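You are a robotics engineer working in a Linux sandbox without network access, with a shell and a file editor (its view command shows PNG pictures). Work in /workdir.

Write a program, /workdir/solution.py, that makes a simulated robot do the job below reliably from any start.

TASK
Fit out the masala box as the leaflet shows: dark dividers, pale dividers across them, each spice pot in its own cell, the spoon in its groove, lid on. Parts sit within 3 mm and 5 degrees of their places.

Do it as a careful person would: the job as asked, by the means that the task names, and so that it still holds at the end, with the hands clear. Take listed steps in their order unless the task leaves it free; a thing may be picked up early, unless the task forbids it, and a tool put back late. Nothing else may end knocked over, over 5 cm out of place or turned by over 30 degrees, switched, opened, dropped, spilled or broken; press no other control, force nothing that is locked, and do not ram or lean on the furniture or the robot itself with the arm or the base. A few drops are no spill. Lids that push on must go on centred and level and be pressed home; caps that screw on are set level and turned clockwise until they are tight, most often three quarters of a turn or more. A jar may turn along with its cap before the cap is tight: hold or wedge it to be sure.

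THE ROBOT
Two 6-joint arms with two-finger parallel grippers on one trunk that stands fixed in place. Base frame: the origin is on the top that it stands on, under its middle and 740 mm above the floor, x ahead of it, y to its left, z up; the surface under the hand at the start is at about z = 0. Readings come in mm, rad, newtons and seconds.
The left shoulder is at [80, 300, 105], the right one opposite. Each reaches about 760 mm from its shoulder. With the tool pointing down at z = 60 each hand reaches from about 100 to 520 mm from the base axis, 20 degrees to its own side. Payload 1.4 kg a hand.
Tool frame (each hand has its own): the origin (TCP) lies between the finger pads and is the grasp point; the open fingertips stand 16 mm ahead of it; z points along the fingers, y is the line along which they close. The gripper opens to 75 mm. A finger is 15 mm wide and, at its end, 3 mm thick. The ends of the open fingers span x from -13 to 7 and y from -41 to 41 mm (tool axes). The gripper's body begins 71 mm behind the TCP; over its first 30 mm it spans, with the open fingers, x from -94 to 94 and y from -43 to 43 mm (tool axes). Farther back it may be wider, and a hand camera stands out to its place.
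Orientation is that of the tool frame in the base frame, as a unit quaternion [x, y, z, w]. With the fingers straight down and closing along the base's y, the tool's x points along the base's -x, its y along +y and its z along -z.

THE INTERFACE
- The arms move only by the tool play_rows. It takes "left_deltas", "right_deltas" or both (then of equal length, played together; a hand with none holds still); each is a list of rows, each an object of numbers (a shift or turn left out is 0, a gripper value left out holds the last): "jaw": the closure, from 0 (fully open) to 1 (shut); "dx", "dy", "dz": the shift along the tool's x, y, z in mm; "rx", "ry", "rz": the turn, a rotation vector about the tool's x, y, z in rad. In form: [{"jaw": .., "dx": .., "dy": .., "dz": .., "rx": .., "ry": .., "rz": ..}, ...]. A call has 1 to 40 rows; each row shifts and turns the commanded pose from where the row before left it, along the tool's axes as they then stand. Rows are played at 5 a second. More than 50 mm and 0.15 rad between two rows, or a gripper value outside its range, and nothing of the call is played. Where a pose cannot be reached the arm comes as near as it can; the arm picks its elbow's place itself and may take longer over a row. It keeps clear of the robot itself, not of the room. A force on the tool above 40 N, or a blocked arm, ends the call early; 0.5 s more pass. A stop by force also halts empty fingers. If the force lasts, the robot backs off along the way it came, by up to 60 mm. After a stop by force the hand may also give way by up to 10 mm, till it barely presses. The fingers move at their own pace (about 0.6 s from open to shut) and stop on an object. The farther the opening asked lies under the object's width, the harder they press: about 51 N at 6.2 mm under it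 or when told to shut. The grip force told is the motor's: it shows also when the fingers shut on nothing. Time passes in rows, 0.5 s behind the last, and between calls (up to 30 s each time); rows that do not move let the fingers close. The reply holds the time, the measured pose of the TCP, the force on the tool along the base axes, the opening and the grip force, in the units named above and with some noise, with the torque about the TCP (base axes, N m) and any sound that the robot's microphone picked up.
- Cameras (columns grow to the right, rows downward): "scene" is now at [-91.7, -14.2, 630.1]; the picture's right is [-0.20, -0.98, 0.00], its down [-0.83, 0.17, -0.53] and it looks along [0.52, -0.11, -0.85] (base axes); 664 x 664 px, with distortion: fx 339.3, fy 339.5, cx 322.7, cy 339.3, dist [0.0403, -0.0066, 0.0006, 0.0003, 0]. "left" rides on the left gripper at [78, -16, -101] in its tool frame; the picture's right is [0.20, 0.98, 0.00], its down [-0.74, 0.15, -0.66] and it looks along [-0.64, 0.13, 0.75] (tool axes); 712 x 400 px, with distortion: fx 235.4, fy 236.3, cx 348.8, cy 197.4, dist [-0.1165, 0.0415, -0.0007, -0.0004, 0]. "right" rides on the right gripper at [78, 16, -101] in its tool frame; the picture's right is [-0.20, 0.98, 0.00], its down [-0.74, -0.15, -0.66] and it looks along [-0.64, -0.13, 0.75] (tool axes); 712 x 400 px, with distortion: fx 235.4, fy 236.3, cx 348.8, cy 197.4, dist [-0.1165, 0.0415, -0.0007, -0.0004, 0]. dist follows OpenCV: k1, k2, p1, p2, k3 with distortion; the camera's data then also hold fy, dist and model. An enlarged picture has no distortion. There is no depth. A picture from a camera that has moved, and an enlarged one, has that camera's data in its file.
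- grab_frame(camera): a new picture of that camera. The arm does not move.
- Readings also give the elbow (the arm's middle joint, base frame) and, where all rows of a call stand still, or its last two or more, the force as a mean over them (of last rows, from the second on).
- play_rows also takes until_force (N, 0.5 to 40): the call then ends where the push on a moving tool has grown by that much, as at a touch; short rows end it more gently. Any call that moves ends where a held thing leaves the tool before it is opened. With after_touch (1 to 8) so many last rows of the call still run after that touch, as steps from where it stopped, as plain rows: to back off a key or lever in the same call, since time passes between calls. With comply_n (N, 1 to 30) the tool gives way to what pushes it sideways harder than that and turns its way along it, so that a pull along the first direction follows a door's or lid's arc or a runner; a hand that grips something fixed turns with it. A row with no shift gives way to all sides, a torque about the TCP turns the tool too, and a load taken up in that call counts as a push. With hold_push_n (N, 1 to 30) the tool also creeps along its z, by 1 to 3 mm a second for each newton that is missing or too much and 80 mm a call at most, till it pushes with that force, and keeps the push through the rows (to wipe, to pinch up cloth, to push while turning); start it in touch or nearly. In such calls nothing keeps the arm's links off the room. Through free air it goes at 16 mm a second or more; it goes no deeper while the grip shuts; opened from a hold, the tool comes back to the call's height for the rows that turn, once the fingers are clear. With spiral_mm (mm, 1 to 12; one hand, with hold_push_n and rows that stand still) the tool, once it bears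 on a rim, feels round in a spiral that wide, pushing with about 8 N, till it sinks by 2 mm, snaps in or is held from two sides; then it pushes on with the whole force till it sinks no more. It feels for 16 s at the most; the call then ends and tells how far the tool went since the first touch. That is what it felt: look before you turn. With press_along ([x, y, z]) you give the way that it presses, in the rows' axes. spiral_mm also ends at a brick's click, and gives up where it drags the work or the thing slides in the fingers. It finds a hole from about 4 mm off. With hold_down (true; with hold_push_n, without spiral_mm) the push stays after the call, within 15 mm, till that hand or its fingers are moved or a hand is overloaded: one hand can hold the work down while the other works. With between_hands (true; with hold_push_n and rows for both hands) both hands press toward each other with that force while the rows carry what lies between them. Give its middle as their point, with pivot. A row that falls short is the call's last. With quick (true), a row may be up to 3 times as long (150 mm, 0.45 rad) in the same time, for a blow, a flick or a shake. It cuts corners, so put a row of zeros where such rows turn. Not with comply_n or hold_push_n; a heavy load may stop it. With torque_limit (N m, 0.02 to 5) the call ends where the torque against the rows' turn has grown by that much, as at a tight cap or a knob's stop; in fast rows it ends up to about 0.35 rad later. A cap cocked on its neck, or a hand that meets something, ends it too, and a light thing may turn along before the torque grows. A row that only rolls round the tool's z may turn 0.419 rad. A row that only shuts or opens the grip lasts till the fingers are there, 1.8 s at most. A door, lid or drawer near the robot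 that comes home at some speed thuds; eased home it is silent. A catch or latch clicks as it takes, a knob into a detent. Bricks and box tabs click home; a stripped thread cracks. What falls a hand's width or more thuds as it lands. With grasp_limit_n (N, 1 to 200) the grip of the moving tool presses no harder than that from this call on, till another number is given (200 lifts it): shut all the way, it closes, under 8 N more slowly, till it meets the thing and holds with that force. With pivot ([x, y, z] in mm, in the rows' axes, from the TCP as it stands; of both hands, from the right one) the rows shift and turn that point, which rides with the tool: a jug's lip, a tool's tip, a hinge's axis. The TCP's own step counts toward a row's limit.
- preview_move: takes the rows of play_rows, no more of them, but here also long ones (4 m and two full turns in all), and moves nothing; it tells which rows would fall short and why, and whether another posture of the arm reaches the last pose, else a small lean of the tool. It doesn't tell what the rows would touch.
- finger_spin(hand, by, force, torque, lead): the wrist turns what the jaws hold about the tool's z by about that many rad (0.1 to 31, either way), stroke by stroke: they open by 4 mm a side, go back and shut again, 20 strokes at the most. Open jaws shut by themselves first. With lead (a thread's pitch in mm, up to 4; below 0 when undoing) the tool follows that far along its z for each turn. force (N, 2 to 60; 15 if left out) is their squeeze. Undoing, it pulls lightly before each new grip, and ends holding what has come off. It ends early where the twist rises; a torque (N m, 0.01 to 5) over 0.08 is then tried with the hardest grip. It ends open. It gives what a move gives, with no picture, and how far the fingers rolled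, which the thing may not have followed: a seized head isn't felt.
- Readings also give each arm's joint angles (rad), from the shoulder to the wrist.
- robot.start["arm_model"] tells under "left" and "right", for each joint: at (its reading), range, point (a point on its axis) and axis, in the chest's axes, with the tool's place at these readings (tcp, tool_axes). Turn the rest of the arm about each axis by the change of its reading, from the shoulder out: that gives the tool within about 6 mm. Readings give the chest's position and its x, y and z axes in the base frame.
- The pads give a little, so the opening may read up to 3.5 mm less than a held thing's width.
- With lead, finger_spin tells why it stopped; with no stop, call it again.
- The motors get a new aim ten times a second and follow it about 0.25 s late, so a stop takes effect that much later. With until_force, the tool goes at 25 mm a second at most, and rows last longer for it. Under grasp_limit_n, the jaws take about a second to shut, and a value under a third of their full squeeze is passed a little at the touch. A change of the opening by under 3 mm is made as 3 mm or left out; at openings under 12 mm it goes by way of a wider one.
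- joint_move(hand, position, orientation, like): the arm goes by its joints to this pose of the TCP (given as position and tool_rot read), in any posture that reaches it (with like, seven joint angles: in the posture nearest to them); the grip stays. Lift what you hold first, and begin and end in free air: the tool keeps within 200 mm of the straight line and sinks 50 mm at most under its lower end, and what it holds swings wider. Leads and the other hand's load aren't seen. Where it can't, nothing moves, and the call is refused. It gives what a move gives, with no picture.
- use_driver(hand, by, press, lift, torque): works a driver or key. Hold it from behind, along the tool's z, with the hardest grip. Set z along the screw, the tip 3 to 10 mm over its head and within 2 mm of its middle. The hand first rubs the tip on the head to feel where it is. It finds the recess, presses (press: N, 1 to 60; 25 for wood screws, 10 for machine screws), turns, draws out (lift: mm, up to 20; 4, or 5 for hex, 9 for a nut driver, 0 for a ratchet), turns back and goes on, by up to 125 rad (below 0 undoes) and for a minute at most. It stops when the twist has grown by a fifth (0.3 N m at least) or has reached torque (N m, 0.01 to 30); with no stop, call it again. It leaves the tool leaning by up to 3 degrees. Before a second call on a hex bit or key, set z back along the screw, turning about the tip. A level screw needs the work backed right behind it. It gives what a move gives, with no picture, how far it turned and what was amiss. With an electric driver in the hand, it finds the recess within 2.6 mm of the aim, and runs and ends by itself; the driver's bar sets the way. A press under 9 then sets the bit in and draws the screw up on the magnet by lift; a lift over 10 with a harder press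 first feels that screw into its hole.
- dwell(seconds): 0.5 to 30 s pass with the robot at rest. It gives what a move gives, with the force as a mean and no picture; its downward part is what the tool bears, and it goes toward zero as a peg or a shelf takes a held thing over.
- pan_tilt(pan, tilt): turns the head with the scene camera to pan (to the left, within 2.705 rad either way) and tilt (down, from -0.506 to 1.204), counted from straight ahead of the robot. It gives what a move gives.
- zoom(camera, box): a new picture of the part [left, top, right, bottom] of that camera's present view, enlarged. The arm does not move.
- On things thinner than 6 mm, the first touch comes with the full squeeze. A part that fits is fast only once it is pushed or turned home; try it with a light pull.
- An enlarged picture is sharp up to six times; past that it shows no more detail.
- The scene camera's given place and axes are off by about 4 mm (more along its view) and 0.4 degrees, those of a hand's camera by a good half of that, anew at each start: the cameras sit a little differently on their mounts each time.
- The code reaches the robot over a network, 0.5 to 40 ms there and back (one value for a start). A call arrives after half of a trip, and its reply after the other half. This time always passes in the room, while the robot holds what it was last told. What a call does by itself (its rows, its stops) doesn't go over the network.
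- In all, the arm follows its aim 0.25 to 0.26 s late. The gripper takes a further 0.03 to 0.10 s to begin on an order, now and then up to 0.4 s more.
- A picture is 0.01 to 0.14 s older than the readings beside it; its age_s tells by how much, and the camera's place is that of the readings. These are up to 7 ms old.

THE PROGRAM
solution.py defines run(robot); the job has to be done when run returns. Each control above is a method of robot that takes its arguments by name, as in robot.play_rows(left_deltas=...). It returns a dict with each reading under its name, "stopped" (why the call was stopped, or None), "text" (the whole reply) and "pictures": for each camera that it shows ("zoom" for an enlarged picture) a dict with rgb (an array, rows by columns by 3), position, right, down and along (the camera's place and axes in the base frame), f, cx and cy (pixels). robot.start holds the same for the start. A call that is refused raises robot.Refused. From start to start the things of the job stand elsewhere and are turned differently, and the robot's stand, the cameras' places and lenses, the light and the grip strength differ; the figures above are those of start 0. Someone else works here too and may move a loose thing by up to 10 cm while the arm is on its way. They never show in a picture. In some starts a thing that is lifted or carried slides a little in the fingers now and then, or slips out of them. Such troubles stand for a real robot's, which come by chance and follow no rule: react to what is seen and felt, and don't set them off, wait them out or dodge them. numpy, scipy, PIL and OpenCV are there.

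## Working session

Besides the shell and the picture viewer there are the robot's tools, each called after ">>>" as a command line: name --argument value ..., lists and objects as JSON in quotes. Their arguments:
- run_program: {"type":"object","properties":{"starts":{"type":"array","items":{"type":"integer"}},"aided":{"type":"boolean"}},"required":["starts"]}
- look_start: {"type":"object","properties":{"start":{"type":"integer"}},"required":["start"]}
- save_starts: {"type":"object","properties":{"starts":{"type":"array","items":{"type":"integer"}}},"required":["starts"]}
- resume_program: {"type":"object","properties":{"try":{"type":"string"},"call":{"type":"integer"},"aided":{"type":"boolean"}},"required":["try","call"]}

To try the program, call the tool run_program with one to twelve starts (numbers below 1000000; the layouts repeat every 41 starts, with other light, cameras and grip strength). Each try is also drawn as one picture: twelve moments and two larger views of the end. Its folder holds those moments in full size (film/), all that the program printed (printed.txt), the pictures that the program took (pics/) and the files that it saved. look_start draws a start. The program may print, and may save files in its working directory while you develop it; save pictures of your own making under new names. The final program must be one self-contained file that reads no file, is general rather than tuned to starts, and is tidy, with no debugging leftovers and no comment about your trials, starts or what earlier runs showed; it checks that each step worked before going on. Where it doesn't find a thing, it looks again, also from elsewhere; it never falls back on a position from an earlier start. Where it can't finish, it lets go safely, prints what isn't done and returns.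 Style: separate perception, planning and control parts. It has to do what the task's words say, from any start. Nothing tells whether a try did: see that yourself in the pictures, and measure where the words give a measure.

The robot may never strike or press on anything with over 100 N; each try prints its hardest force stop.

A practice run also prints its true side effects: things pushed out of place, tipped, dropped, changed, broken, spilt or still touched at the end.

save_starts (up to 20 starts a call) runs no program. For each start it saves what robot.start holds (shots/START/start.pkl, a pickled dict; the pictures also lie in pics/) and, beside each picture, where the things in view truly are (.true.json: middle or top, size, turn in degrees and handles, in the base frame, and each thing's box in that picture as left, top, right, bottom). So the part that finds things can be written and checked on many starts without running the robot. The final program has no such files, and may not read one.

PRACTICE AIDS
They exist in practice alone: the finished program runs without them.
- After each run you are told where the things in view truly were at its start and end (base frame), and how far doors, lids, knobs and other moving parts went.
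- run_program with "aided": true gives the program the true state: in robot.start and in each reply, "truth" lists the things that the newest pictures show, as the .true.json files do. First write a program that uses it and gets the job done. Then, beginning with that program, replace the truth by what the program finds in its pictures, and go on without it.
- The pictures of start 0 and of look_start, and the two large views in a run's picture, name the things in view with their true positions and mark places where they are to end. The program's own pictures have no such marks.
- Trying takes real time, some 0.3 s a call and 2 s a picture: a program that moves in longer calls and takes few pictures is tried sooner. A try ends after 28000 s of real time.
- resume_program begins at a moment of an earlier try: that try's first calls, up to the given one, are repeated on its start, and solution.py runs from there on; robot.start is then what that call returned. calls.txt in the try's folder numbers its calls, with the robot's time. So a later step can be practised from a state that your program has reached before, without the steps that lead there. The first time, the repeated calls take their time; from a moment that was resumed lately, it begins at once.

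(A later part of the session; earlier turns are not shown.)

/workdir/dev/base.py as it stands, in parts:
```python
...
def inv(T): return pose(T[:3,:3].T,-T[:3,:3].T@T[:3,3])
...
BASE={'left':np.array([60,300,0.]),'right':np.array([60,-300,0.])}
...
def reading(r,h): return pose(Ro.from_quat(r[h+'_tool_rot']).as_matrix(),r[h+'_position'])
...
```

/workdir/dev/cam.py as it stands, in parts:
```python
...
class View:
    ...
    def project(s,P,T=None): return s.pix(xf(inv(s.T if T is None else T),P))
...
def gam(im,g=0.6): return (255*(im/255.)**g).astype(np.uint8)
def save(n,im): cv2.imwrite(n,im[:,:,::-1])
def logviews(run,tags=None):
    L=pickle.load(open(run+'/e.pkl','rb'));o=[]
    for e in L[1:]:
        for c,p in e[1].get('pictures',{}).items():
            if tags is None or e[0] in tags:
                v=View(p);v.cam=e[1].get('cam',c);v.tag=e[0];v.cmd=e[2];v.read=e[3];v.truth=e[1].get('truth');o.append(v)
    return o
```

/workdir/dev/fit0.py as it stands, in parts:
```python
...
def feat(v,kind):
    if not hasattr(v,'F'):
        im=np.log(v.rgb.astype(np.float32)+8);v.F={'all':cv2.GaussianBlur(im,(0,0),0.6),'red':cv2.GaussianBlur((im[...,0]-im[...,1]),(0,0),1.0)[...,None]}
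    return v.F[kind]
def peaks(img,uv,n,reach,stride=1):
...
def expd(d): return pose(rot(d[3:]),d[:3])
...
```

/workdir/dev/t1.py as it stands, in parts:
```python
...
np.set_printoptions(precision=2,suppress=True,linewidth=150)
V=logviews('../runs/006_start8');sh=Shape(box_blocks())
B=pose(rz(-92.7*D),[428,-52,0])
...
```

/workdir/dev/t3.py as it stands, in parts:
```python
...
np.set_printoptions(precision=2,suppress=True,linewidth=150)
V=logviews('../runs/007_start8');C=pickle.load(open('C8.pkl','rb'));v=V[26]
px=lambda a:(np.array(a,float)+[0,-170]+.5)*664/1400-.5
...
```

```bash
cd /workdir/dev
cat > fing.py <<'E'
from fit0 import *
from scipy.optimize import least_squares
from scipy.sparse import lil_matrix
np.set_printoptions(precision=2,suppress=True,linewidth=170)
views=[]
def add(v,h,r,key,w): v.M=inv(reading(r,h))@v.T;v.open=r[h+'_opening'];v.key=key;v.w=w;v.h=h;views.append(v)
V6=logviews('../runs/006_start8');V7=logviews('../runs/007_start8')
for v in [x for x in V6 if x.tag=='fingz']+[x for x in V6 if x.tag=='boxz'][::2]+V7[6:8]+[V7[11],V7[15],V7[17],V7[19],V7[21]]: add(v,v.cam,v.read,(8,v.cam),1)
for s in range(40):
    d=pickle.load(open(f'../shots/{s}/start.pkl','rb'))
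    for h in('left','right'): add(View(d['pictures'][h]),h,d,(s,h),1)
keys=list(dict.fromkeys(v.key for v in views))
NOM={h:np.mean([v.M for v in views if v.h==h and v.f[0]<240],0) for h in BASE};print(NOM)
for h in NOM: NOM[h][:3,:3]=Ro.from_matrix(NOM[h][:3,:3]).as_matrix()
W=np.array([(-45,1,-24),(-5,0,15),(5,0,16),(5,2.7,16),(6.5,8,-9),(6.5,20,-40)],float);W0=W.copy()
seg=np.array([(i,t) for i,ts in enumerate([np.linspace(.05,.9,16),[.3,.5,.7],[.5,.5],np.linspace(.1,.85,10),np.linspace(.15,1,12)]) for t in ts]);si=seg[:,0].astype(int);st=seg[:,1:]
E={k:np.zeros(6) for k in keys}
def pts(W,v):
    P=W[si]*(1-st)+W[si+1]*st;Tn=W[si+1]-W[si];o=[0,v.open/2,0];m=[1,-1,1]
    return np.vstack([P+o,(P+o)*m]),np.vstack([Tn,Tn*m])
for reach,sig in((6,4),(5,3),(4,2),(3,1),(3,.7),(3,.5),(3,.5)):
    obs=[]
    for v in views:
        z=v.f[0]/235;P,Tn=pts(W,v);C=NOM[v.h]@expd(E[v.key]);uv=v.project(P,C);t=v.project(P+.01*Tn,C)-uv;t/=np.linalg.norm(t,axis=1)[:,None];n=np.c_[t[:,1],-t[:,0]]
        side=np.repeat([1,-1],len(si));n*=side[:,None]
        ok=(uv[:,1]<v.rgb.shape[0]-4)&(uv[:,1]>4)&((np.tile(si,2)>=3)|(v.open>70))
        if v.open<10: ok&=np.tile(si,2)>=3
        off,s,g=peaks(feat(v,'all'),uv,n,int(reach*z))
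        q=s**2/(s**2+.3**2)/(1+(off/(2*sig*z))**2);j=q.argmax(1);ar=np.arange(len(j))
        obs.append((ok,n,uv+n*off[ar,j][:,None],q[ar,j]**.5))
    def f(x):
        Wx=x[:18].reshape(6,3);r=[(Wx-W0).ravel()/3,x[18:]/np.tile([2,2,2,.25*D,.25*D,.25*D],len(keys))]
        for v,(ok,n,tg,q) in zip(views,obs):
            k=keys.index(v.key);e=((v.project(pts(Wx,v)[0],NOM[v.h]@expd(x[18+6*k:24+6*k]))-tg)*n).sum(1)/sig
            r.append((q*np.sign(e)*np.sqrt(np.log1p(e*e)))[ok])
        return np.concatenate(r)
    x=np.r_[W.ravel(),np.concatenate([E[k] for k in keys])]
    S=lil_matrix((len(f(x)),len(x)));S.setdiag(1);S[len(x):,:]=0;o=len(x)
    for v,ob in zip(views,obs):
        k=keys.index(v.key);m=ob[0].sum();S[o:o+m,:18]=1;S[o:o+m,18+6*k:24+6*k]=1;o+=m
    r=least_squares(f,x,jac_sparsity=S,x_scale='jac',max_nfev=12);W=r.x[:18].reshape(6,3);E={k:r.x[18+6*i:24+6*i] for i,k in enumerate(keys)}
    A=np.array(list(E.values()))/[1,1,1,D,D,D];print(r.cost,W.round(2).tolist(),A.mean(0),A.std(0),A[:2])
ims=[]
for v in [views[i] for i in(0,1,6,12,13,14)]:
    im=cv2.resize(gam(v.rgb),(712,400));uv=v.project(pts(W,v)[0],NOM[v.h]@expd(E[v.key]))*[1,400/v.rgb.shape[0]]
    for p in uv: cv2.circle(im,tuple((p*16).astype(int)),18,(255,255,0),-1,cv2.LINE_AA,4)
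    ims.append(im)
save('a.png',np.vstack([np.hstack(ims[i:i+2]) for i in(0,2,4)]))
E
time python3 fing.py
```

```text
{'left': array([[   0.2 ,   -0.74,   -0.64,   78.53],
       [   0.98,    0.15,    0.13,  -16.32],
       [  -0.  ,   -0.66,    0.75, -100.58],
       [   0.  ,    0.  ,    0.  ,    1.  ]]), 'right': array([[  -0.2 ,   -0.74,   -0.64,   78.37],
       [   0.98,   -0.15,   -0.13,   16.16],
       [   0.  ,   -0.66,    0.75, -100.83],
       [   0.  ,    0.  ,    0.  ,    1.  ]])}
307.9162329636819 [[-41.66, 1.53, -26.85], [-4.42, -0.73, 13.28], [5.42, 0.18, 15.37], [7.32, 1.94, 15.37], [7.87, 7.56, -14.29], [7.79, 18.96, -41.6]] [0.36 0.04 0.13 0.   0.02 0.01] [1.13 1.08 1.6  0.03 0.07 0.06] [[-0.9   0.09 -2.41 -0.02  0.12  0.21]
 [ 0.96 -0.35 -4.94 -0.11  0.45  0.41]]
232.4473493691084 [[-40.15, 1.14, -28.35], [-3.42, -1.18, 11.4], [6.82, -0.44, 13.51], [8.29, 1.77, 13.66], [8.31, 6.73, -13.71], [8.46, 17.98, -41.2]] [0.44 0.06 0.19 0.   0.02 0.01] [1.37 1.3  2.2  0.04 0.06 0.05] [[-1.15  0.32 -2.82  0.01  0.15  0.25]
 [ 2.46 -0.75 -6.09 -0.06  0.16  0.07]]
261.8081399172646 [[-39.67, 0.97, -28.97], [-3.19, -1.32, 10.71], [7.66, -0.58, 12.9], [8.6, 1.72, 12.54], [8.6, 6.57, -14.19], [8.76, 17.64, -41.24]] [0.46 0.07 0.23 0.   0.02 0.01] [1.42 1.36 2.59 0.05 0.06 0.06] [[-1.26  0.42 -3.    0.01  0.17  0.24]
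 [ 2.76 -0.68 -6.35 -0.08  0.09  0.14]]
414.64146818246024 [[-39.35, 0.83, -29.4], [-3.08, -1.39, 10.41], [7.9, -0.62, 12.75], [8.75, 1.71, 11.9], [8.8, 6.42, -14.43], [9.03, 17.63, -41.97]] [0.45 0.08 0.25 0.   0.03 0.03] [1.44 1.41 2.85 0.07 0.06 0.1 ] [[-1.31  0.36 -3.08 -0.03  0.17  0.28]
 [ 3.09 -0.62 -6.47 -0.09 -0.03  0.18]]
538.0151646730078 [[-39.18, 0.79, -29.49], [-3.09, -1.4, 10.31], [6.88, -0.67, 12.56], [8.8, 1.39, 13.45], [8.9, 6.35, -14.54], [9.13, 17.48, -41.91]] [0.44 0.08 0.24 0.   0.04 0.03] [1.45 1.43 2.92 0.09 0.07 0.11] [[-1.41  0.29 -3.11 -0.06  0.21  0.29]
 [ 3.21 -0.55 -6.56 -0.08 -0.07  0.18]]
690.9817612576751 [[-39.19, 0.8, -29.45], [-3.17, -1.41, 10.25], [8.16, -0.54, 13.0], [8.83, 1.57, 12.11], [8.89, 6.35, -14.56], [9.11, 17.44, -41.77]] [0.46 0.08 0.25 0.   0.03 0.05] [1.45 1.45 2.95 0.1  0.08 0.12] [[-1.49  0.23 -3.03 -0.07  0.24  0.28]
 [ 3.27 -0.5  -6.5  -0.05 -0.09  0.22]]
677.2231757961596 [[-39.0, 0.78, -29.39], [-3.15, -1.41, 10.21], [6.37, -0.71, 12.42], [8.83, 1.15, 14.54], [8.95, 6.31, -14.62], [9.16, 17.18, -41.29]] [0.42 0.08 0.24 0.   0.05 0.04] [1.45 1.45 2.96 0.11 0.08 0.12] [[-1.5   0.23 -3.13 -0.08  0.24  0.29]
 [ 3.28 -0.5  -6.62 -0.07 -0.09  0.2 ]]
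real	0m24.838s
user	0m22.627s
sys	0m1.035s
```

View /workdir/dev/a.png

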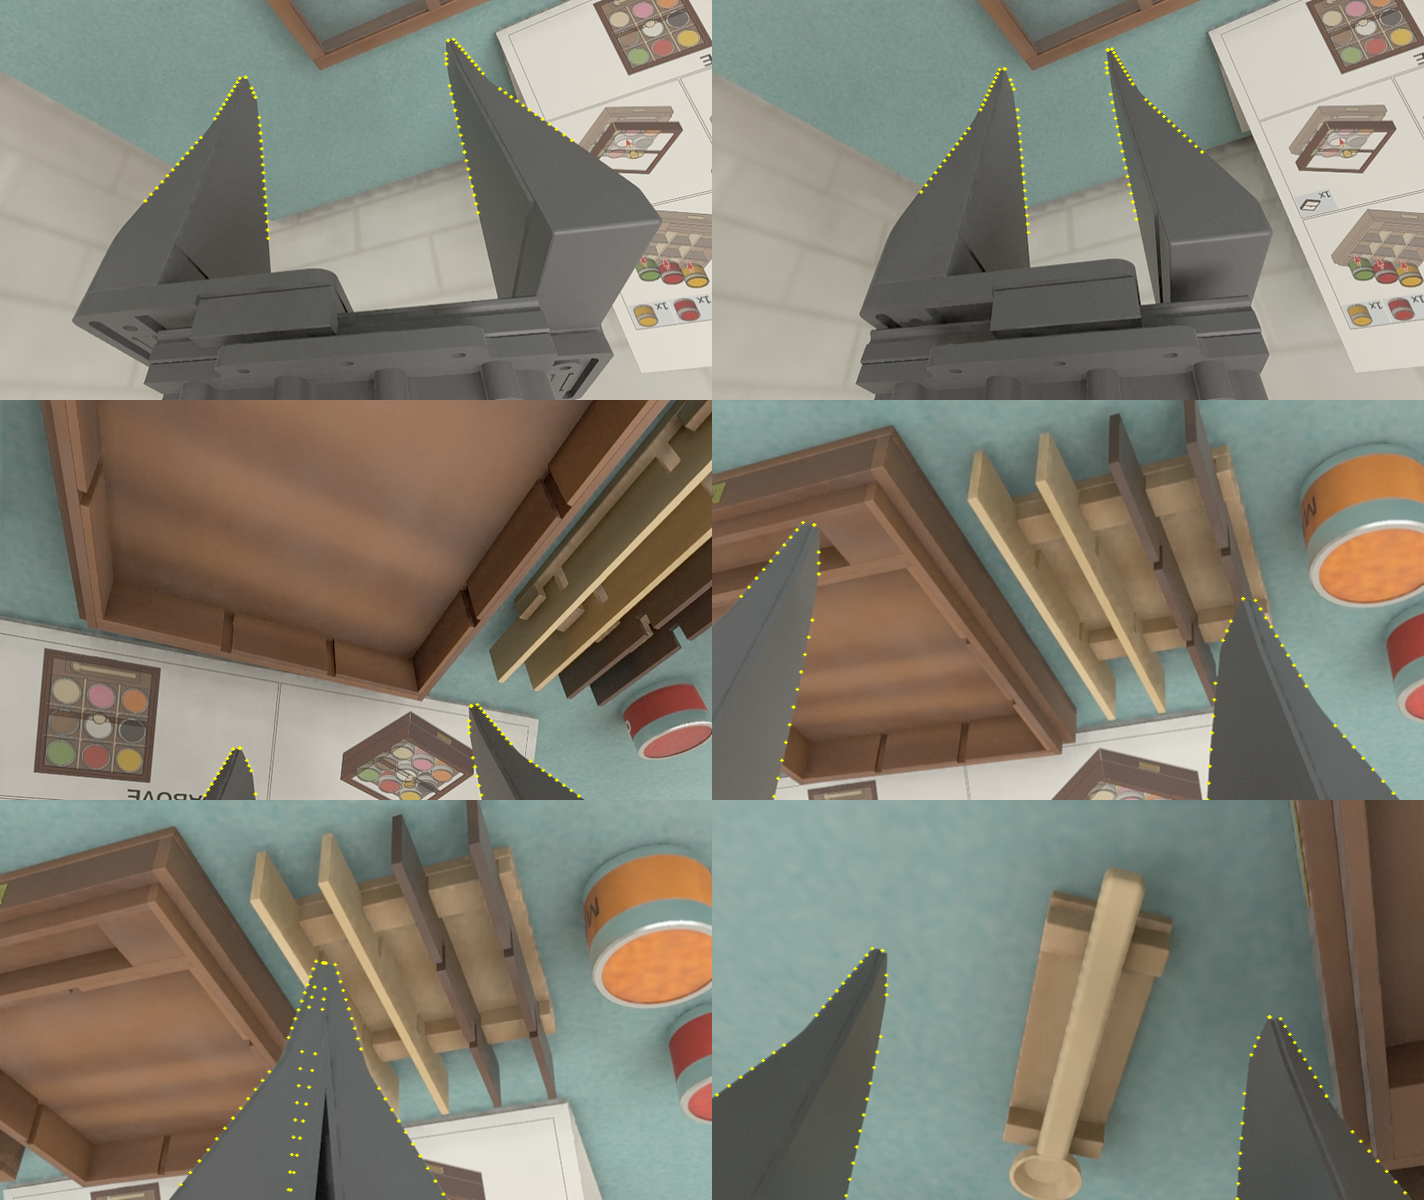

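```bash
cd /workdir; ls; ls dev dev/x runs; cat dev/base.py
```

```text
dev
pics
runs
shots
solution.py
start0
dev:
C8.pkl
a.png
b.png
base.py
cam.py
dims.py
fing.py
fit0.py
kin0.py
m1.png
m2.png
mont.py
res1.pkl
res2.pkl
summ.py
t1.py
t2.py
t3.py
t4.py
tile.py
x

dev/x:
e2.py
e3.py
e4.py

runs:
002_start1
004_start8
005_start8
006_start8
007_start8
008_start8
import numpy as np, pickle, time, cv2
from scipy.spatial.transform import Rotation as Ro
def rot(v): return Ro.from_rotvec(v).as_matrix()
def rx(a): return rot([a,0,0])
def ry(a): return rot([0,a,0])
def rz(a): return rot([0,0,a])
def pose(R=None,p=(0,0,0)):
    T=np.eye(4);T[:3,3]=p
    if R is not None:T[:3,:3]=R
    return T
def inv(T): return pose(T[:3,:3].T,-T[:3,:3].T@T[:3,3])
def xf(T,P): return np.asarray(P,float)@T[:3,:3].T+T[:3,3]
def rv(R): return Ro.from_matrix(R).as_rotvec()
D=np.pi/180
def down(yaw,tilt=0,side=0): return rz(yaw*D)@rx(side*D)@ry(np.pi-tilt*D)
R0=np.array([[0,0,1.],[0,1,0],[-1,0,0]])
BASE={'left':np.array([60,300,0.]),'right':np.array([60,-300,0.])}
L1,L2,A2=264.,np.hypot(245,60),np.arctan2(60,245)
def ik(h,T):
    W=xf(T,[-44,0,-166.3])-BASE[h]
    a0=np.arctan2(W[1],W[0]);M=rz(-a0)@T[:3,:3]@R0.T
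    a4=np.arcsin(M[1,0]);ph=np.arctan2(-M[2,0],M[0,0]);a5=np.arctan2(-M[1,2],M[1,1])
    r=np.hypot(W[0],W[1])-74*np.cos(ph)-20;z=W[2]+74*np.sin(ph)-105
    d=np.hypot(r,z);c=(d*d-L1*L1-L2*L2)/(2*L1*L2)
    if abs(c)>1: return None
    e=np.arccos(c);a1=np.arctan2(r,z)-np.arctan2(L2*np.sin(e),L1+L2*np.cos(e))
    q3=e+A2
    return np.array([a0,a1,q3,ph-a1-(q3-np.pi/2),a4,a5])
def fk(h,a):
    R=rz(a[0]);p=BASE[h]+R@[20,0,105]
    R=R@ry(a[1]);p=p+R@[0,0,264]
    R=R@ry(a[2]-np.pi/2);p=p+R@[245,0,60]
    R=R@ry(a[3]);p=p+R@[74,0,0]
    R=R@rz(a[4])@rx(a[5])@R0
    return pose(R,p+R@[44,0,166.3])
def okq(a): return a is not None and abs(a[3])<1.52 and abs(a[4])<1.5 and abs(a[5])<2.04 and a[2]>0.45
def reading(r,h): return pose(Ro.from_quat(r[h+'_tool_rot']).as_matrix(),r[h+'_position'])
def campose(p): return pose(np.array([p['right'],p['down'],p['along']]).T,p['position'])
class Rig:
    def __init__(s,robot):
        s.r=robot;s.last=robot.start;s.log=[('start',robot.start,None)];s.cmd={h:reading(robot.start,h) for h in BASE}
    def note(s,tag,r):
        if 'left_position' in r: s.last=r
        s.log.append((tag,r,dict(s.cmd),{k:v for k,v in s.last.items() if k not in('pictures','text','arm_model')}));return r
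    def jm(s,h,T):
        a=ik(h,T)
        if not okq(a): print('skip',h,T[:3,3],a);return None
        r=s.r.joint_move(hand=h,position=T[:3,3].tolist(),orientation=Ro.from_matrix(T[:3,:3]).as_quat().tolist());s.cmd[h]=T
        return s.note('jm',r)
    def rows(s,h,Ts,jaw=None,**k):
        rows=[]
        for T in Ts:
            d=inv(s.cmd[h])@T;s.cmd[h]=T;v=rv(d[:3,:3])
            rows.append(dict(zip(('dx','dy','dz','rx','ry','rz'),map(float,[*d[:3,3],*v]))))
        if jaw is not None: rows[0]['jaw']=jaw
        return s.note('rows',s.r.play_rows(**{h+'_deltas':rows},**k))
    def line(s,h,T,step=30,hold=0,**k):
        A=s.cmd[h];v=rv(A[:3,:3].T@T[:3,:3]);dp=T[:3,3]-A[:3,3]
        n=int(max(np.linalg.norm(dp)/step,np.linalg.norm(v)/0.12))+1
        return s.rows(h,[pose(A[:3,:3]@rot(v*i/n),A[:3,3]+dp*i/n) for i in range(1,n+1)]+[T]*hold,**k)
    def jaw(s,h,v,**k): return s.rows(h,[s.cmd[h]],jaw=v,**k)
    def pic(s,c,tag='pic'): return s.note(tag,s.r.grab_frame(camera=c))['pictures'][c]
    def zoom(s,c,box,tag='zoom'):
        r=s.note(tag,s.r.zoom(camera=c,box=[int(b) for b in box]));r['cam']=c;return r['pictures']['zoom']
    def save(s): pickle.dump(s.log,open('e.pkl','wb'))
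```

```bash
cd /workdir; cat dev/cam.py; cat dev/fit0.py; cat dev/t3.py; cat dev/x/e3.py; cat dev/x/e4.py
```

```text
from base import *
class View:
    def __init__(s,p):
        s.rgb=p['rgb'];s.T=campose(p);s.T[:3,:3]=Ro.from_matrix(s.T[:3,:3]).as_matrix()
        s.f=np.array([p['f'],p.get('fy',p['f'])]);s.c=np.array([p['cx'],p['cy']]);s.k=np.array(p.get('dist',np.zeros(5)),float)
    def pix(s,Q):
        x=Q[...,0]/Q[...,2];y=Q[...,1]/Q[...,2];r=x*x+y*y;k=s.k
        g=1+r*(k[0]+r*(k[1]+r*k[4]))
        return np.stack([x*g+2*k[2]*x*y+k[3]*(r+2*x*x),y*g+k[2]*(r+2*y*y)+2*k[3]*x*y],-1)*s.f+s.c
    def project(s,P,T=None): return s.pix(xf(inv(s.T if T is None else T),P))
    def ray(s,uv):
        uv=np.atleast_2d(np.array(uv,float));K=np.array([[s.f[0],0,s.c[0]],[0,s.f[1],s.c[1]],[0,0,1]])
        n=cv2.undistortPointsIter(uv[:,None],K,s.k,None,None,(3,30,1e-9))[:,0]
        return np.c_[n,np.ones(len(n))]
    def hit(s,uv,z,T=None):
        T=s.T if T is None else T;d=s.ray(uv)@T[:3,:3].T
        return T[:3,3]+d*((z-T[2,3])/d[:,2])[:,None]
def ortho(v,T,z,xr,yr,sc):
    X,Y=np.meshgrid(np.arange(xr[0],xr[1],1/sc),np.arange(yr[1],yr[0],-1/sc))
    uv=v.project(np.stack([X,Y,np.full_like(X,z)],-1),T).astype(np.float32)
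    return cv2.remap(v.rgb,uv[...,0],uv[...,1],cv2.INTER_CUBIC)
def gam(im,g=0.6): return (255*(im/255.)**g).astype(np.uint8)
def save(n,im): cv2.imwrite(n,im[:,:,::-1])
def logviews(run,tags=None):
    L=pickle.load(open(run+'/e.pkl','rb'));o=[]
    for e in L[1:]:
        for c,p in e[1].get('pictures',{}).items():
            if tags is None or e[0] in tags:
                v=View(p);v.cam=e[1].get('cam',c);v.tag=e[0];v.cmd=e[2];v.read=e[3];v.truth=e[1].get('truth');o.append(v)
    return o
from cam import *
class Shape:
    def __init__(s,blocks,step=3.0):
        b=np.array(blocks,float).reshape(-1,3,2);s.lo,s.hi=b.min(2),b.max(2)
        P,Tn=[],[]
        for lo,hi in zip(s.lo,s.hi):
            for a in range(3):
                u,w=(a+1)%3,(a+2)%3
                n=max(1,int(round((hi[a]-lo[a])/step)))
                for cu in (lo[u],hi[u]):
                    for cw in (lo[w],hi[w]):
                        p=np.zeros((n,3));p[:,a]=lo[a]+(np.arange(n)+.5)*(hi[a]-lo[a])/n;p[:,u]=cu;p[:,w]=cw
                        e=np.eye(3)*0.05
                        k=sum(s.inside(p+i*e[u]+j*e[w]).astype(int) for i in(-1,1) for j in(-1,1))
                        p=p[k%2==1];P.append(p);Tn.append(np.tile(np.eye(3)[a],(len(p),1)))
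        s.P,s.Tn=np.vstack(P),np.vstack(Tn)
    def inside(s,p): return ((p[:,None]>s.lo)&(p[:,None]<s.hi)).all(2).any(1)
    def blocked(s,eye,P,eps=0.08):
        d=P-eye;d[np.abs(d)<1e-9]=1e-9
        a=(s.lo+eps-eye)/d[:,None];b=(s.hi-eps-eye)/d[:,None]
        t0=np.minimum(a,b).max(2);t1=np.maximum(a,b).min(2)
        return ((t0<t1)&(t0<1)&(t1>0)).any(1)
def box_blocks(lx=92,ly=108,h1=24,fl=6,cx=85,c0=-69,c1=101,sw=5.2,sd=3,sp=29,gx=63,g0=-104,g1=-77,gz=20,H=34,ox=98,oy=114):
    B=[(-ox,ox,-oy,oy,0,fl),(-ox,-lx,-oy,oy,fl,h1),(lx,ox,-oy,oy,fl,h1),(-lx,lx,-oy,-ly,fl,h1),(-lx,lx,ly,oy,fl,h1)]
    X=cx+sd
    B+=[(-lx,-X,-ly,ly,fl,H),(X,lx,-ly,ly,fl,H),(-X,X,c1+sd,ly,fl,H),(-X,X,-ly,g0,fl,H),(-X,X,g1,c0-sd,fl,H),(-X,-gx,g0,g1,fl,H),(gx,X,g0,g1,fl,H),(-gx,gx,g0,g1,fl,gz)]
    m=(c0+c1)/2
    for a,b in((-X,-sp-sw/2),(-sp+sw/2,sp-sw/2),(sp+sw/2,X)): B+=[(a,b,c1,c1+sd,fl,H),(a,b,c0-sd,c0,fl,H)]
    for a,b in((c0,m-sp-sw/2),(m-sp+sw/2,m+sp-sw/2),(m+sp+sw/2,c1)): B+=[(-X,-cx,a,b,fl,H),(cx,X,a,b,fl,H)]
    return B
def feat(v,kind):
    if not hasattr(v,'F'):
        im=np.log(v.rgb.astype(np.float32)+8);v.F={'all':cv2.GaussianBlur(im,(0,0),0.6),'red':cv2.GaussianBlur((im[...,0]-im[...,1]),(0,0),1.0)[...,None]}
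    return v.F[kind]
def peaks(img,uv,n,reach,stride=1):
    s=np.arange(-reach-2,reach+3)*stride;t=np.c_[-n[:,1],n[:,0]]
    pr=0
    for k in(-2,-1,0,1,2):
        g=(uv[:,None]+s[:,None]*n[:,None]+k*stride*t[:,None]).astype(np.float32)
        pr=pr+cv2.remap(img,g[...,0],g[...,1],cv2.INTER_LINEAR,borderMode=cv2.BORDER_REPLICATE).reshape(len(uv),len(s),-1)/5
    g=pr[:,2:]-pr[:,:-2];m=np.linalg.norm(g,axis=2)
    a,b,c=m[:,:-2],m[:,1:-1],m[:,2:]
    pk=(b>a)&(b>=c)
    off=s[2:-2]+stride*np.where(pk,0.5*(a-c)/np.minimum(a-2*b+c,-1e-9),0)
    return off,b*pk,g[:,1:-1]
def expd(d): return pose(rot(d[3:]),d[:3])
def seen(v,sh,Tco,mask=None):
    Q=xf(Tco,sh.P);ok=Q[:,2]>15;ok&=np.hypot(Q[:,0],Q[:,1])<2.2*Q[:,2]
    uv=v.pix(np.where(ok[:,None],Q,[0,0,1]));H,W=v.rgb.shape[:2]
    ok&=(uv[:,0]>3)&(uv[:,0]<W-4)&(uv[:,1]>3)&(uv[:,1]<H-4)
    i=np.flatnonzero(ok);i=i[~sh.blocked(inv(Tco)[:3,3],sh.P[i])]
    if mask is not None: i=i[~mask[uv[i,1].astype(int),uv[i,0].astype(int)]]
    t=v.pix(Q[i]+0.1*sh.Tn[i]@Tco[:3,:3].T)-uv[i];t/=np.linalg.norm(t,axis=1)[:,None]+1e-12
    return i,uv[i],np.c_[t[:,1],-t[:,0]]
def jac(v,Q,n):
    b=v.pix(Q);return np.stack([((v.pix(Q+0.01*e)-b)*n).sum(1)/0.01 for e in np.eye(3)],1)
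def fit(v,sh,Tco,sched,mask=None,prior=(20,20,20,.2,.2,.2)):
    T0=Tco.copy()
    for kind,reach,stride,sig in sched:
        i,uv,n=seen(v,sh,Tco,mask);P=sh.P[i]
        if kind=='red':
            eye=inv(Tco)[:3,3];Q=xf(Tco,P)
            hit=[]
            for sgn in(1,-1):
                r=v.ray(uv+sgn*2*n)@Tco[:3,:3];hit.append(sh.blocked(eye,eye+r*2000,0))
            pol=hit[0].astype(int)-hit[1];k=pol!=0;i,uv,n,P,pol=i[k],uv[k],n[k],P[k],pol[k]
        off,st,g=peaks(feat(v,kind),uv,n,reach,stride)
        if kind=='red': st=st*(g[...,0]*pol[:,None]>0)
        q=st**2/(st**2+(0.15 if kind=='red' else 0.06)**2)
        for it in range(4):
            Q=xf(Tco,P);cur=((v.pix(Q)-uv)*n).sum(1);r=off-cur[:,None]
            w=q/(1+(r/sig)**2)**2;j=w.argmax(1);ar=np.arange(len(j));w=w[ar,j];r=r[ar,j]
            G=jac(v,Q,n)@Tco[:3,:3];J=np.c_[G,np.cross(P,G)]
            d0=inv(T0)@Tco;e=np.r_[d0[:3,3],rv(d0[:3,:3])];L=1/np.array(prior)**2*sig**2
            d=np.linalg.solve(J.T@(J*w[:,None])+np.diag(L),J.T@(w*r)-L*e);Tco=Tco@expd(d)
    return Tco,dict(i=i,uv=uv,n=n,r=r,w=w,tgt=uv+n*off[ar,j][:,None],J=J)
COARSE=[('red',20,3,25),('red',20,2,12),('red',12,2,6),('red',10,1,3)]
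FINE=[('all',8,1,3),('all',5,1,1.5),('all',4,1,1)]
def draw(v,sh,Tco,sc=2,info=None):
    im=cv2.resize(gam(v.rgb),None,fx=sc,fy=sc,interpolation=cv2.INTER_CUBIC);i,uv,n=seen(v,sh,Tco)
    for p in uv: cv2.circle(im,tuple((((p+.5)*sc-.5)*16).astype(int)),14,(0,255,0),-1,cv2.LINE_AA,4)
    return im
def greymask(v):
    a=v.rgb.astype(np.float32);a=cv2.GaussianBlur(a,(0,0),1);m=(a.max(2)-a.min(2)<0.12*a.max(2)+2)&(a.max(2)<100)
    m=cv2.morphologyEx(m.astype(np.uint8),cv2.MORPH_OPEN,np.ones((7,7)));return cv2.dilate(m,np.ones((9,9)))>0
from dims import *
from scipy.optimize import least_squares
np.set_printoptions(precision=2,suppress=True,linewidth=150)
V=logviews('../runs/007_start8');C=pickle.load(open('C8.pkl','rb'));v=V[26]
px=lambda a:(np.array(a,float)+[0,-170]+.5)*664/1400-.5
obs=px([(135,519),(1131,568),(190,1217),(1335,1279),(108,618),(159,1306),(198,565),(1084,611),(254,1164),(1254,1219),(618,587),(664,589),(722,808)])
def f(x):
    T=pose(rz(x[2]),[*x[:2],0]);H,a,b,w,hk=x[3:]
    P=[(98,114,H),(98,-114,H),(-98,114,H),(-98,-114,H),(98,114,0),(-98,114,0),(a,b,H),(a,-b,H),(-a,b,H),(-a,-b,H),(a,w,H),(a,-w,H),(0,0,hk)]
    return (v.project(xf(T,P),C)-obs).ravel()
r=least_squares(f,[405,-294,-4*D,34,85,100,5,56]);print(r.x,r.x[2]/D,r.fun)
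def lid_blocks(H=32,t=29,a=84,b=100,ix=93,iy=109,w=5,hb=31.5):
    return [(-98,-ix,-114,114,0,t),(ix,98,-114,114,0,t),(-ix,ix,-114,-iy,0,t),(-ix,ix,iy,114,0,t),(-98,-a,-114,114,t,H),(a,98,-114,114,t,H),(-a,a,-114,-b,t,H),(-a,a,b,114,t,H),(-a,a,-w,w,t,H)]
sh=Shape(lid_blocks(),2);L=pose(rz(r.x[2]),[*r.x[:2],0])
res=[(v,inv(C)@L)]
def multi(a,b,sh,X,n=12,coarse=None):
    best=None;Tt=reading(a.read,a.cam);M=inv(Tt)@a.T
    E0=pose(rot(np.array([0,1.3,-1.1] if a.cam=='right' else [1,3.5,3.3])*D))
    for k in range(n):
        E=E0@pose(rot(np.random.randn(3)*1*D),np.random.randn(3)*4)
        try:
            T,inf=fit(a,sh,inv(Tt@E@M)@X,[('red',15,2,12),('red',12,1,6),('red',8,1,3)] if coarse is None else coarse,greymask(a))
            T,inf=fit(b,sh,T,FINE,greymask(b))
        except Exception as e: continue
        if best is None or inf['w'].mean()>best[1]['w'].mean():best=T,inf
    print(best[1]['w'].mean());return best[0]
for k in(18,20): res.append((V[k+1],multi(V[k],V[k+1],sh,L)))
refine(res,sh,{('x',98),('y',114)},sym=(0,1))
ims=[draw(v,sh,T,1)[-400:,:] for v,T in res];ims[0]=draw(res[0][0],sh,res[0][1],1)[170:570]
def div(dark,y,nw=5.2,nd=13,z=6):
    a,b=29-nw/2,29+nw/2;z0,z1=(z+26-nd,z+26) if dark else (z,z+nd)
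    full=(z,z0) if dark else (z1,z+26)
    return [(-87.5,87.5,y-2,y+2,*full)]+[(p,q,y-2,y+2,z0,z1) for p,q in((-87.5,-b),(-a,a),(b,87.5))]
sh=Shape(div(1,42)+div(1,14)+div(0,-14)+div(0,-42),1.5);X=pose(rz(-2*D),[427.5,119,0])
T,_=fit(V[25],sh,inv(C)@X,FINE);res=[(V[25],T)];print((C@T)[:3,3])
nomask=greymask
greymask=lambda v:None
for k in(14,16): res.append((V[k+1],multi(V[k],V[k+1],sh,X,30,[('all',8,1,4),('all',6,1,2)])))
refine(res,sh,{('x',87.5),('z',32)},mask=greymask)
ims+=[draw(v,sh,T,1)[-400:,:] for v,T in res];ims[3]=draw(res[0][0],sh,res[0][1],1)[130:530]
save('a.png',np.vstack([np.hstack(ims[:3]),np.hstack(ims[3:])]))
def zoomat(g,cam,P,half):
    p=g.r.start['pictures'][cam];T=campose(p)
    if cam!='scene': T=reading(g.last,cam)@inv(reading(g.r.start,cam))@T
    Q=xf(inv(T),P);x=Q[:2]/Q[2];r=x@x;k=p['dist'];u=x*(1+k[0]*r+k[1]*r*r)*p['f']+[p['cx'],p['cy']]
    a=p['rgb'].shape[0]/p['rgb'].shape[1]
    return g.zoom(cam,[u[0]-half,u[1]-half*a,u[0]+half,u[1]+half*a],'z')
def run(robot):
    g=Rig(robot)
    g.jm('right',pose(down(-20,10),[380,-330,200]))
    h='left';eye=robot.start['pictures']['scene']['position']
    p=np.array([230,-10,300.]);d=(p-eye)/np.linalg.norm(p-eye);z=np.array([0,-1,0.]);z-=d*(z@d);z/=np.linalg.norm(z)
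    g.jm(h,pose(down(-30,30),[300,150,250]))
    for ang in (0,-90,-45):
        R=np.array([d,np.cross(z,d),z]).T@rz(ang*D)
        g.jm(h,pose(R,p));g.rows(h,[g.cmd[h]]*3)
        for jaw in (0,0.8):
            g.jaw(h,jaw);zoomat(g,'scene',xf(g.cmd[h],[-20*abs(ang)/90,0,-35]),60)
    g.jaw(h,0)
    g.jm(h,pose(down(-30,20),[250,150,180]))
    for jaw in (0,1):
        g.jaw(h,jaw);g.zoom(h,[255,120,455,232],'fz')
    g.jaw(h,0)
    for p,yaw,tilt,P,half in [((280,-100,70),-60,15,(247,-96,16),90),((260,-70,70),-120,5,(247,-96,16),110),((290,126,80),-30,0,(269,126,30),70),((400,100,75),-75,5,(427,119,20),200),((400,120,80),-2,0,(400,119,20),200)]:
        g.jm(h,pose(down(yaw,tilt),np.array(p)+[0,0,40]));g.jm(h,pose(down(yaw,tilt),p));g.rows(h,[g.cmd[h]]*3)
        g.pic(h,'box');zoomat(g,h,P,half)
        g.jm(h,pose(down(yaw,tilt),np.array(p)+[0,0,40]))
    g.jm(h,pose(down(40,20),[300,450,200]))
    h='right'
    for p,yaw,tilt,P,half in [((405,-294,100),0,0,(405,-294,30),220),((405,-294,100),70,0,(405,-294,30),220),((260,-110,70),50,0,(247,-96,16),110)]:
        g.jm(h,pose(down(yaw,tilt),np.array(p)+[0,0,20]));g.jm(h,pose(down(yaw,tilt),p));g.rows(h,[g.cmd[h]]*3)
        g.pic(h,'box');zoomat(g,h,P,half)
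    g.jm(h,pose(down(-40,20),[300,-450,200]))
    for P,half in (((247,-96,16),40),((427,119,20),50),((405,-294,30),65),((269,126,30),30)): zoomat(g,'scene',P,half)
    g.save()
def run(robot):
    g=Rig(robot);rng=np.random.default_rng(1)
    g.jm('right',pose(down(-20,10),[380,-330,200]))
    h='left';T0=pose(down(-90,15),[400,-20,80])
    g.jm(h,pose(down(-90,15),[400,-20,130]));g.jaw(h,0.9);g.line(h,T0,hold=3)
    def sh(T,d,r=(0,0,0)): return pose(rot(r)@T[:3,:3],T[:3,3]+d)
    out=[]
    for style in ('one','hold','slow','dither','ditherj','above'):
        for k in range(14):
            T=sh(T0,rng.normal(size=3)*1.0,rng.normal(size=3)*0.3*D)
            if style=='one': r=g.rows(h,[T])
            if style=='hold': r=g.rows(h,[T]*8)
            if style=='slow': r=g.line(h,T,step=0.2)
            if style=='dither': r=g.rows(h,[sh(T,a*np.array([np.cos(i*1.57),np.sin(i*1.57),np.cos(i*1.57+.8)])) for i,a in enumerate(np.linspace(4,0,12))])
            if style=='ditherj':
                q=ik(h,T);r=g.rows(h,[fk(h,q+a*(-1)**i*np.array([1,1,-1,1,1,1])) for i,a in enumerate(np.linspace(0.012,0,12))])
            if style=='above': r=g.rows(h,[sh(T,[0,0,z]) for z in(8,8,6,4,2,0)])
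            if k<6 and style in('one','dither','above'): g.zoom(h,[150,0,550,225],style)
            out.append((style,T,reading(r,h),r[h+'_ft_force']))
    for k in range(10):
        r=g.note('dw',robot.dwell(seconds=0.5));out.append(('dwell',T,reading(r,h),r[h+'_ft_force']))
    pickle.dump(out,open('o.pkl','wb'))
    g.save()
```

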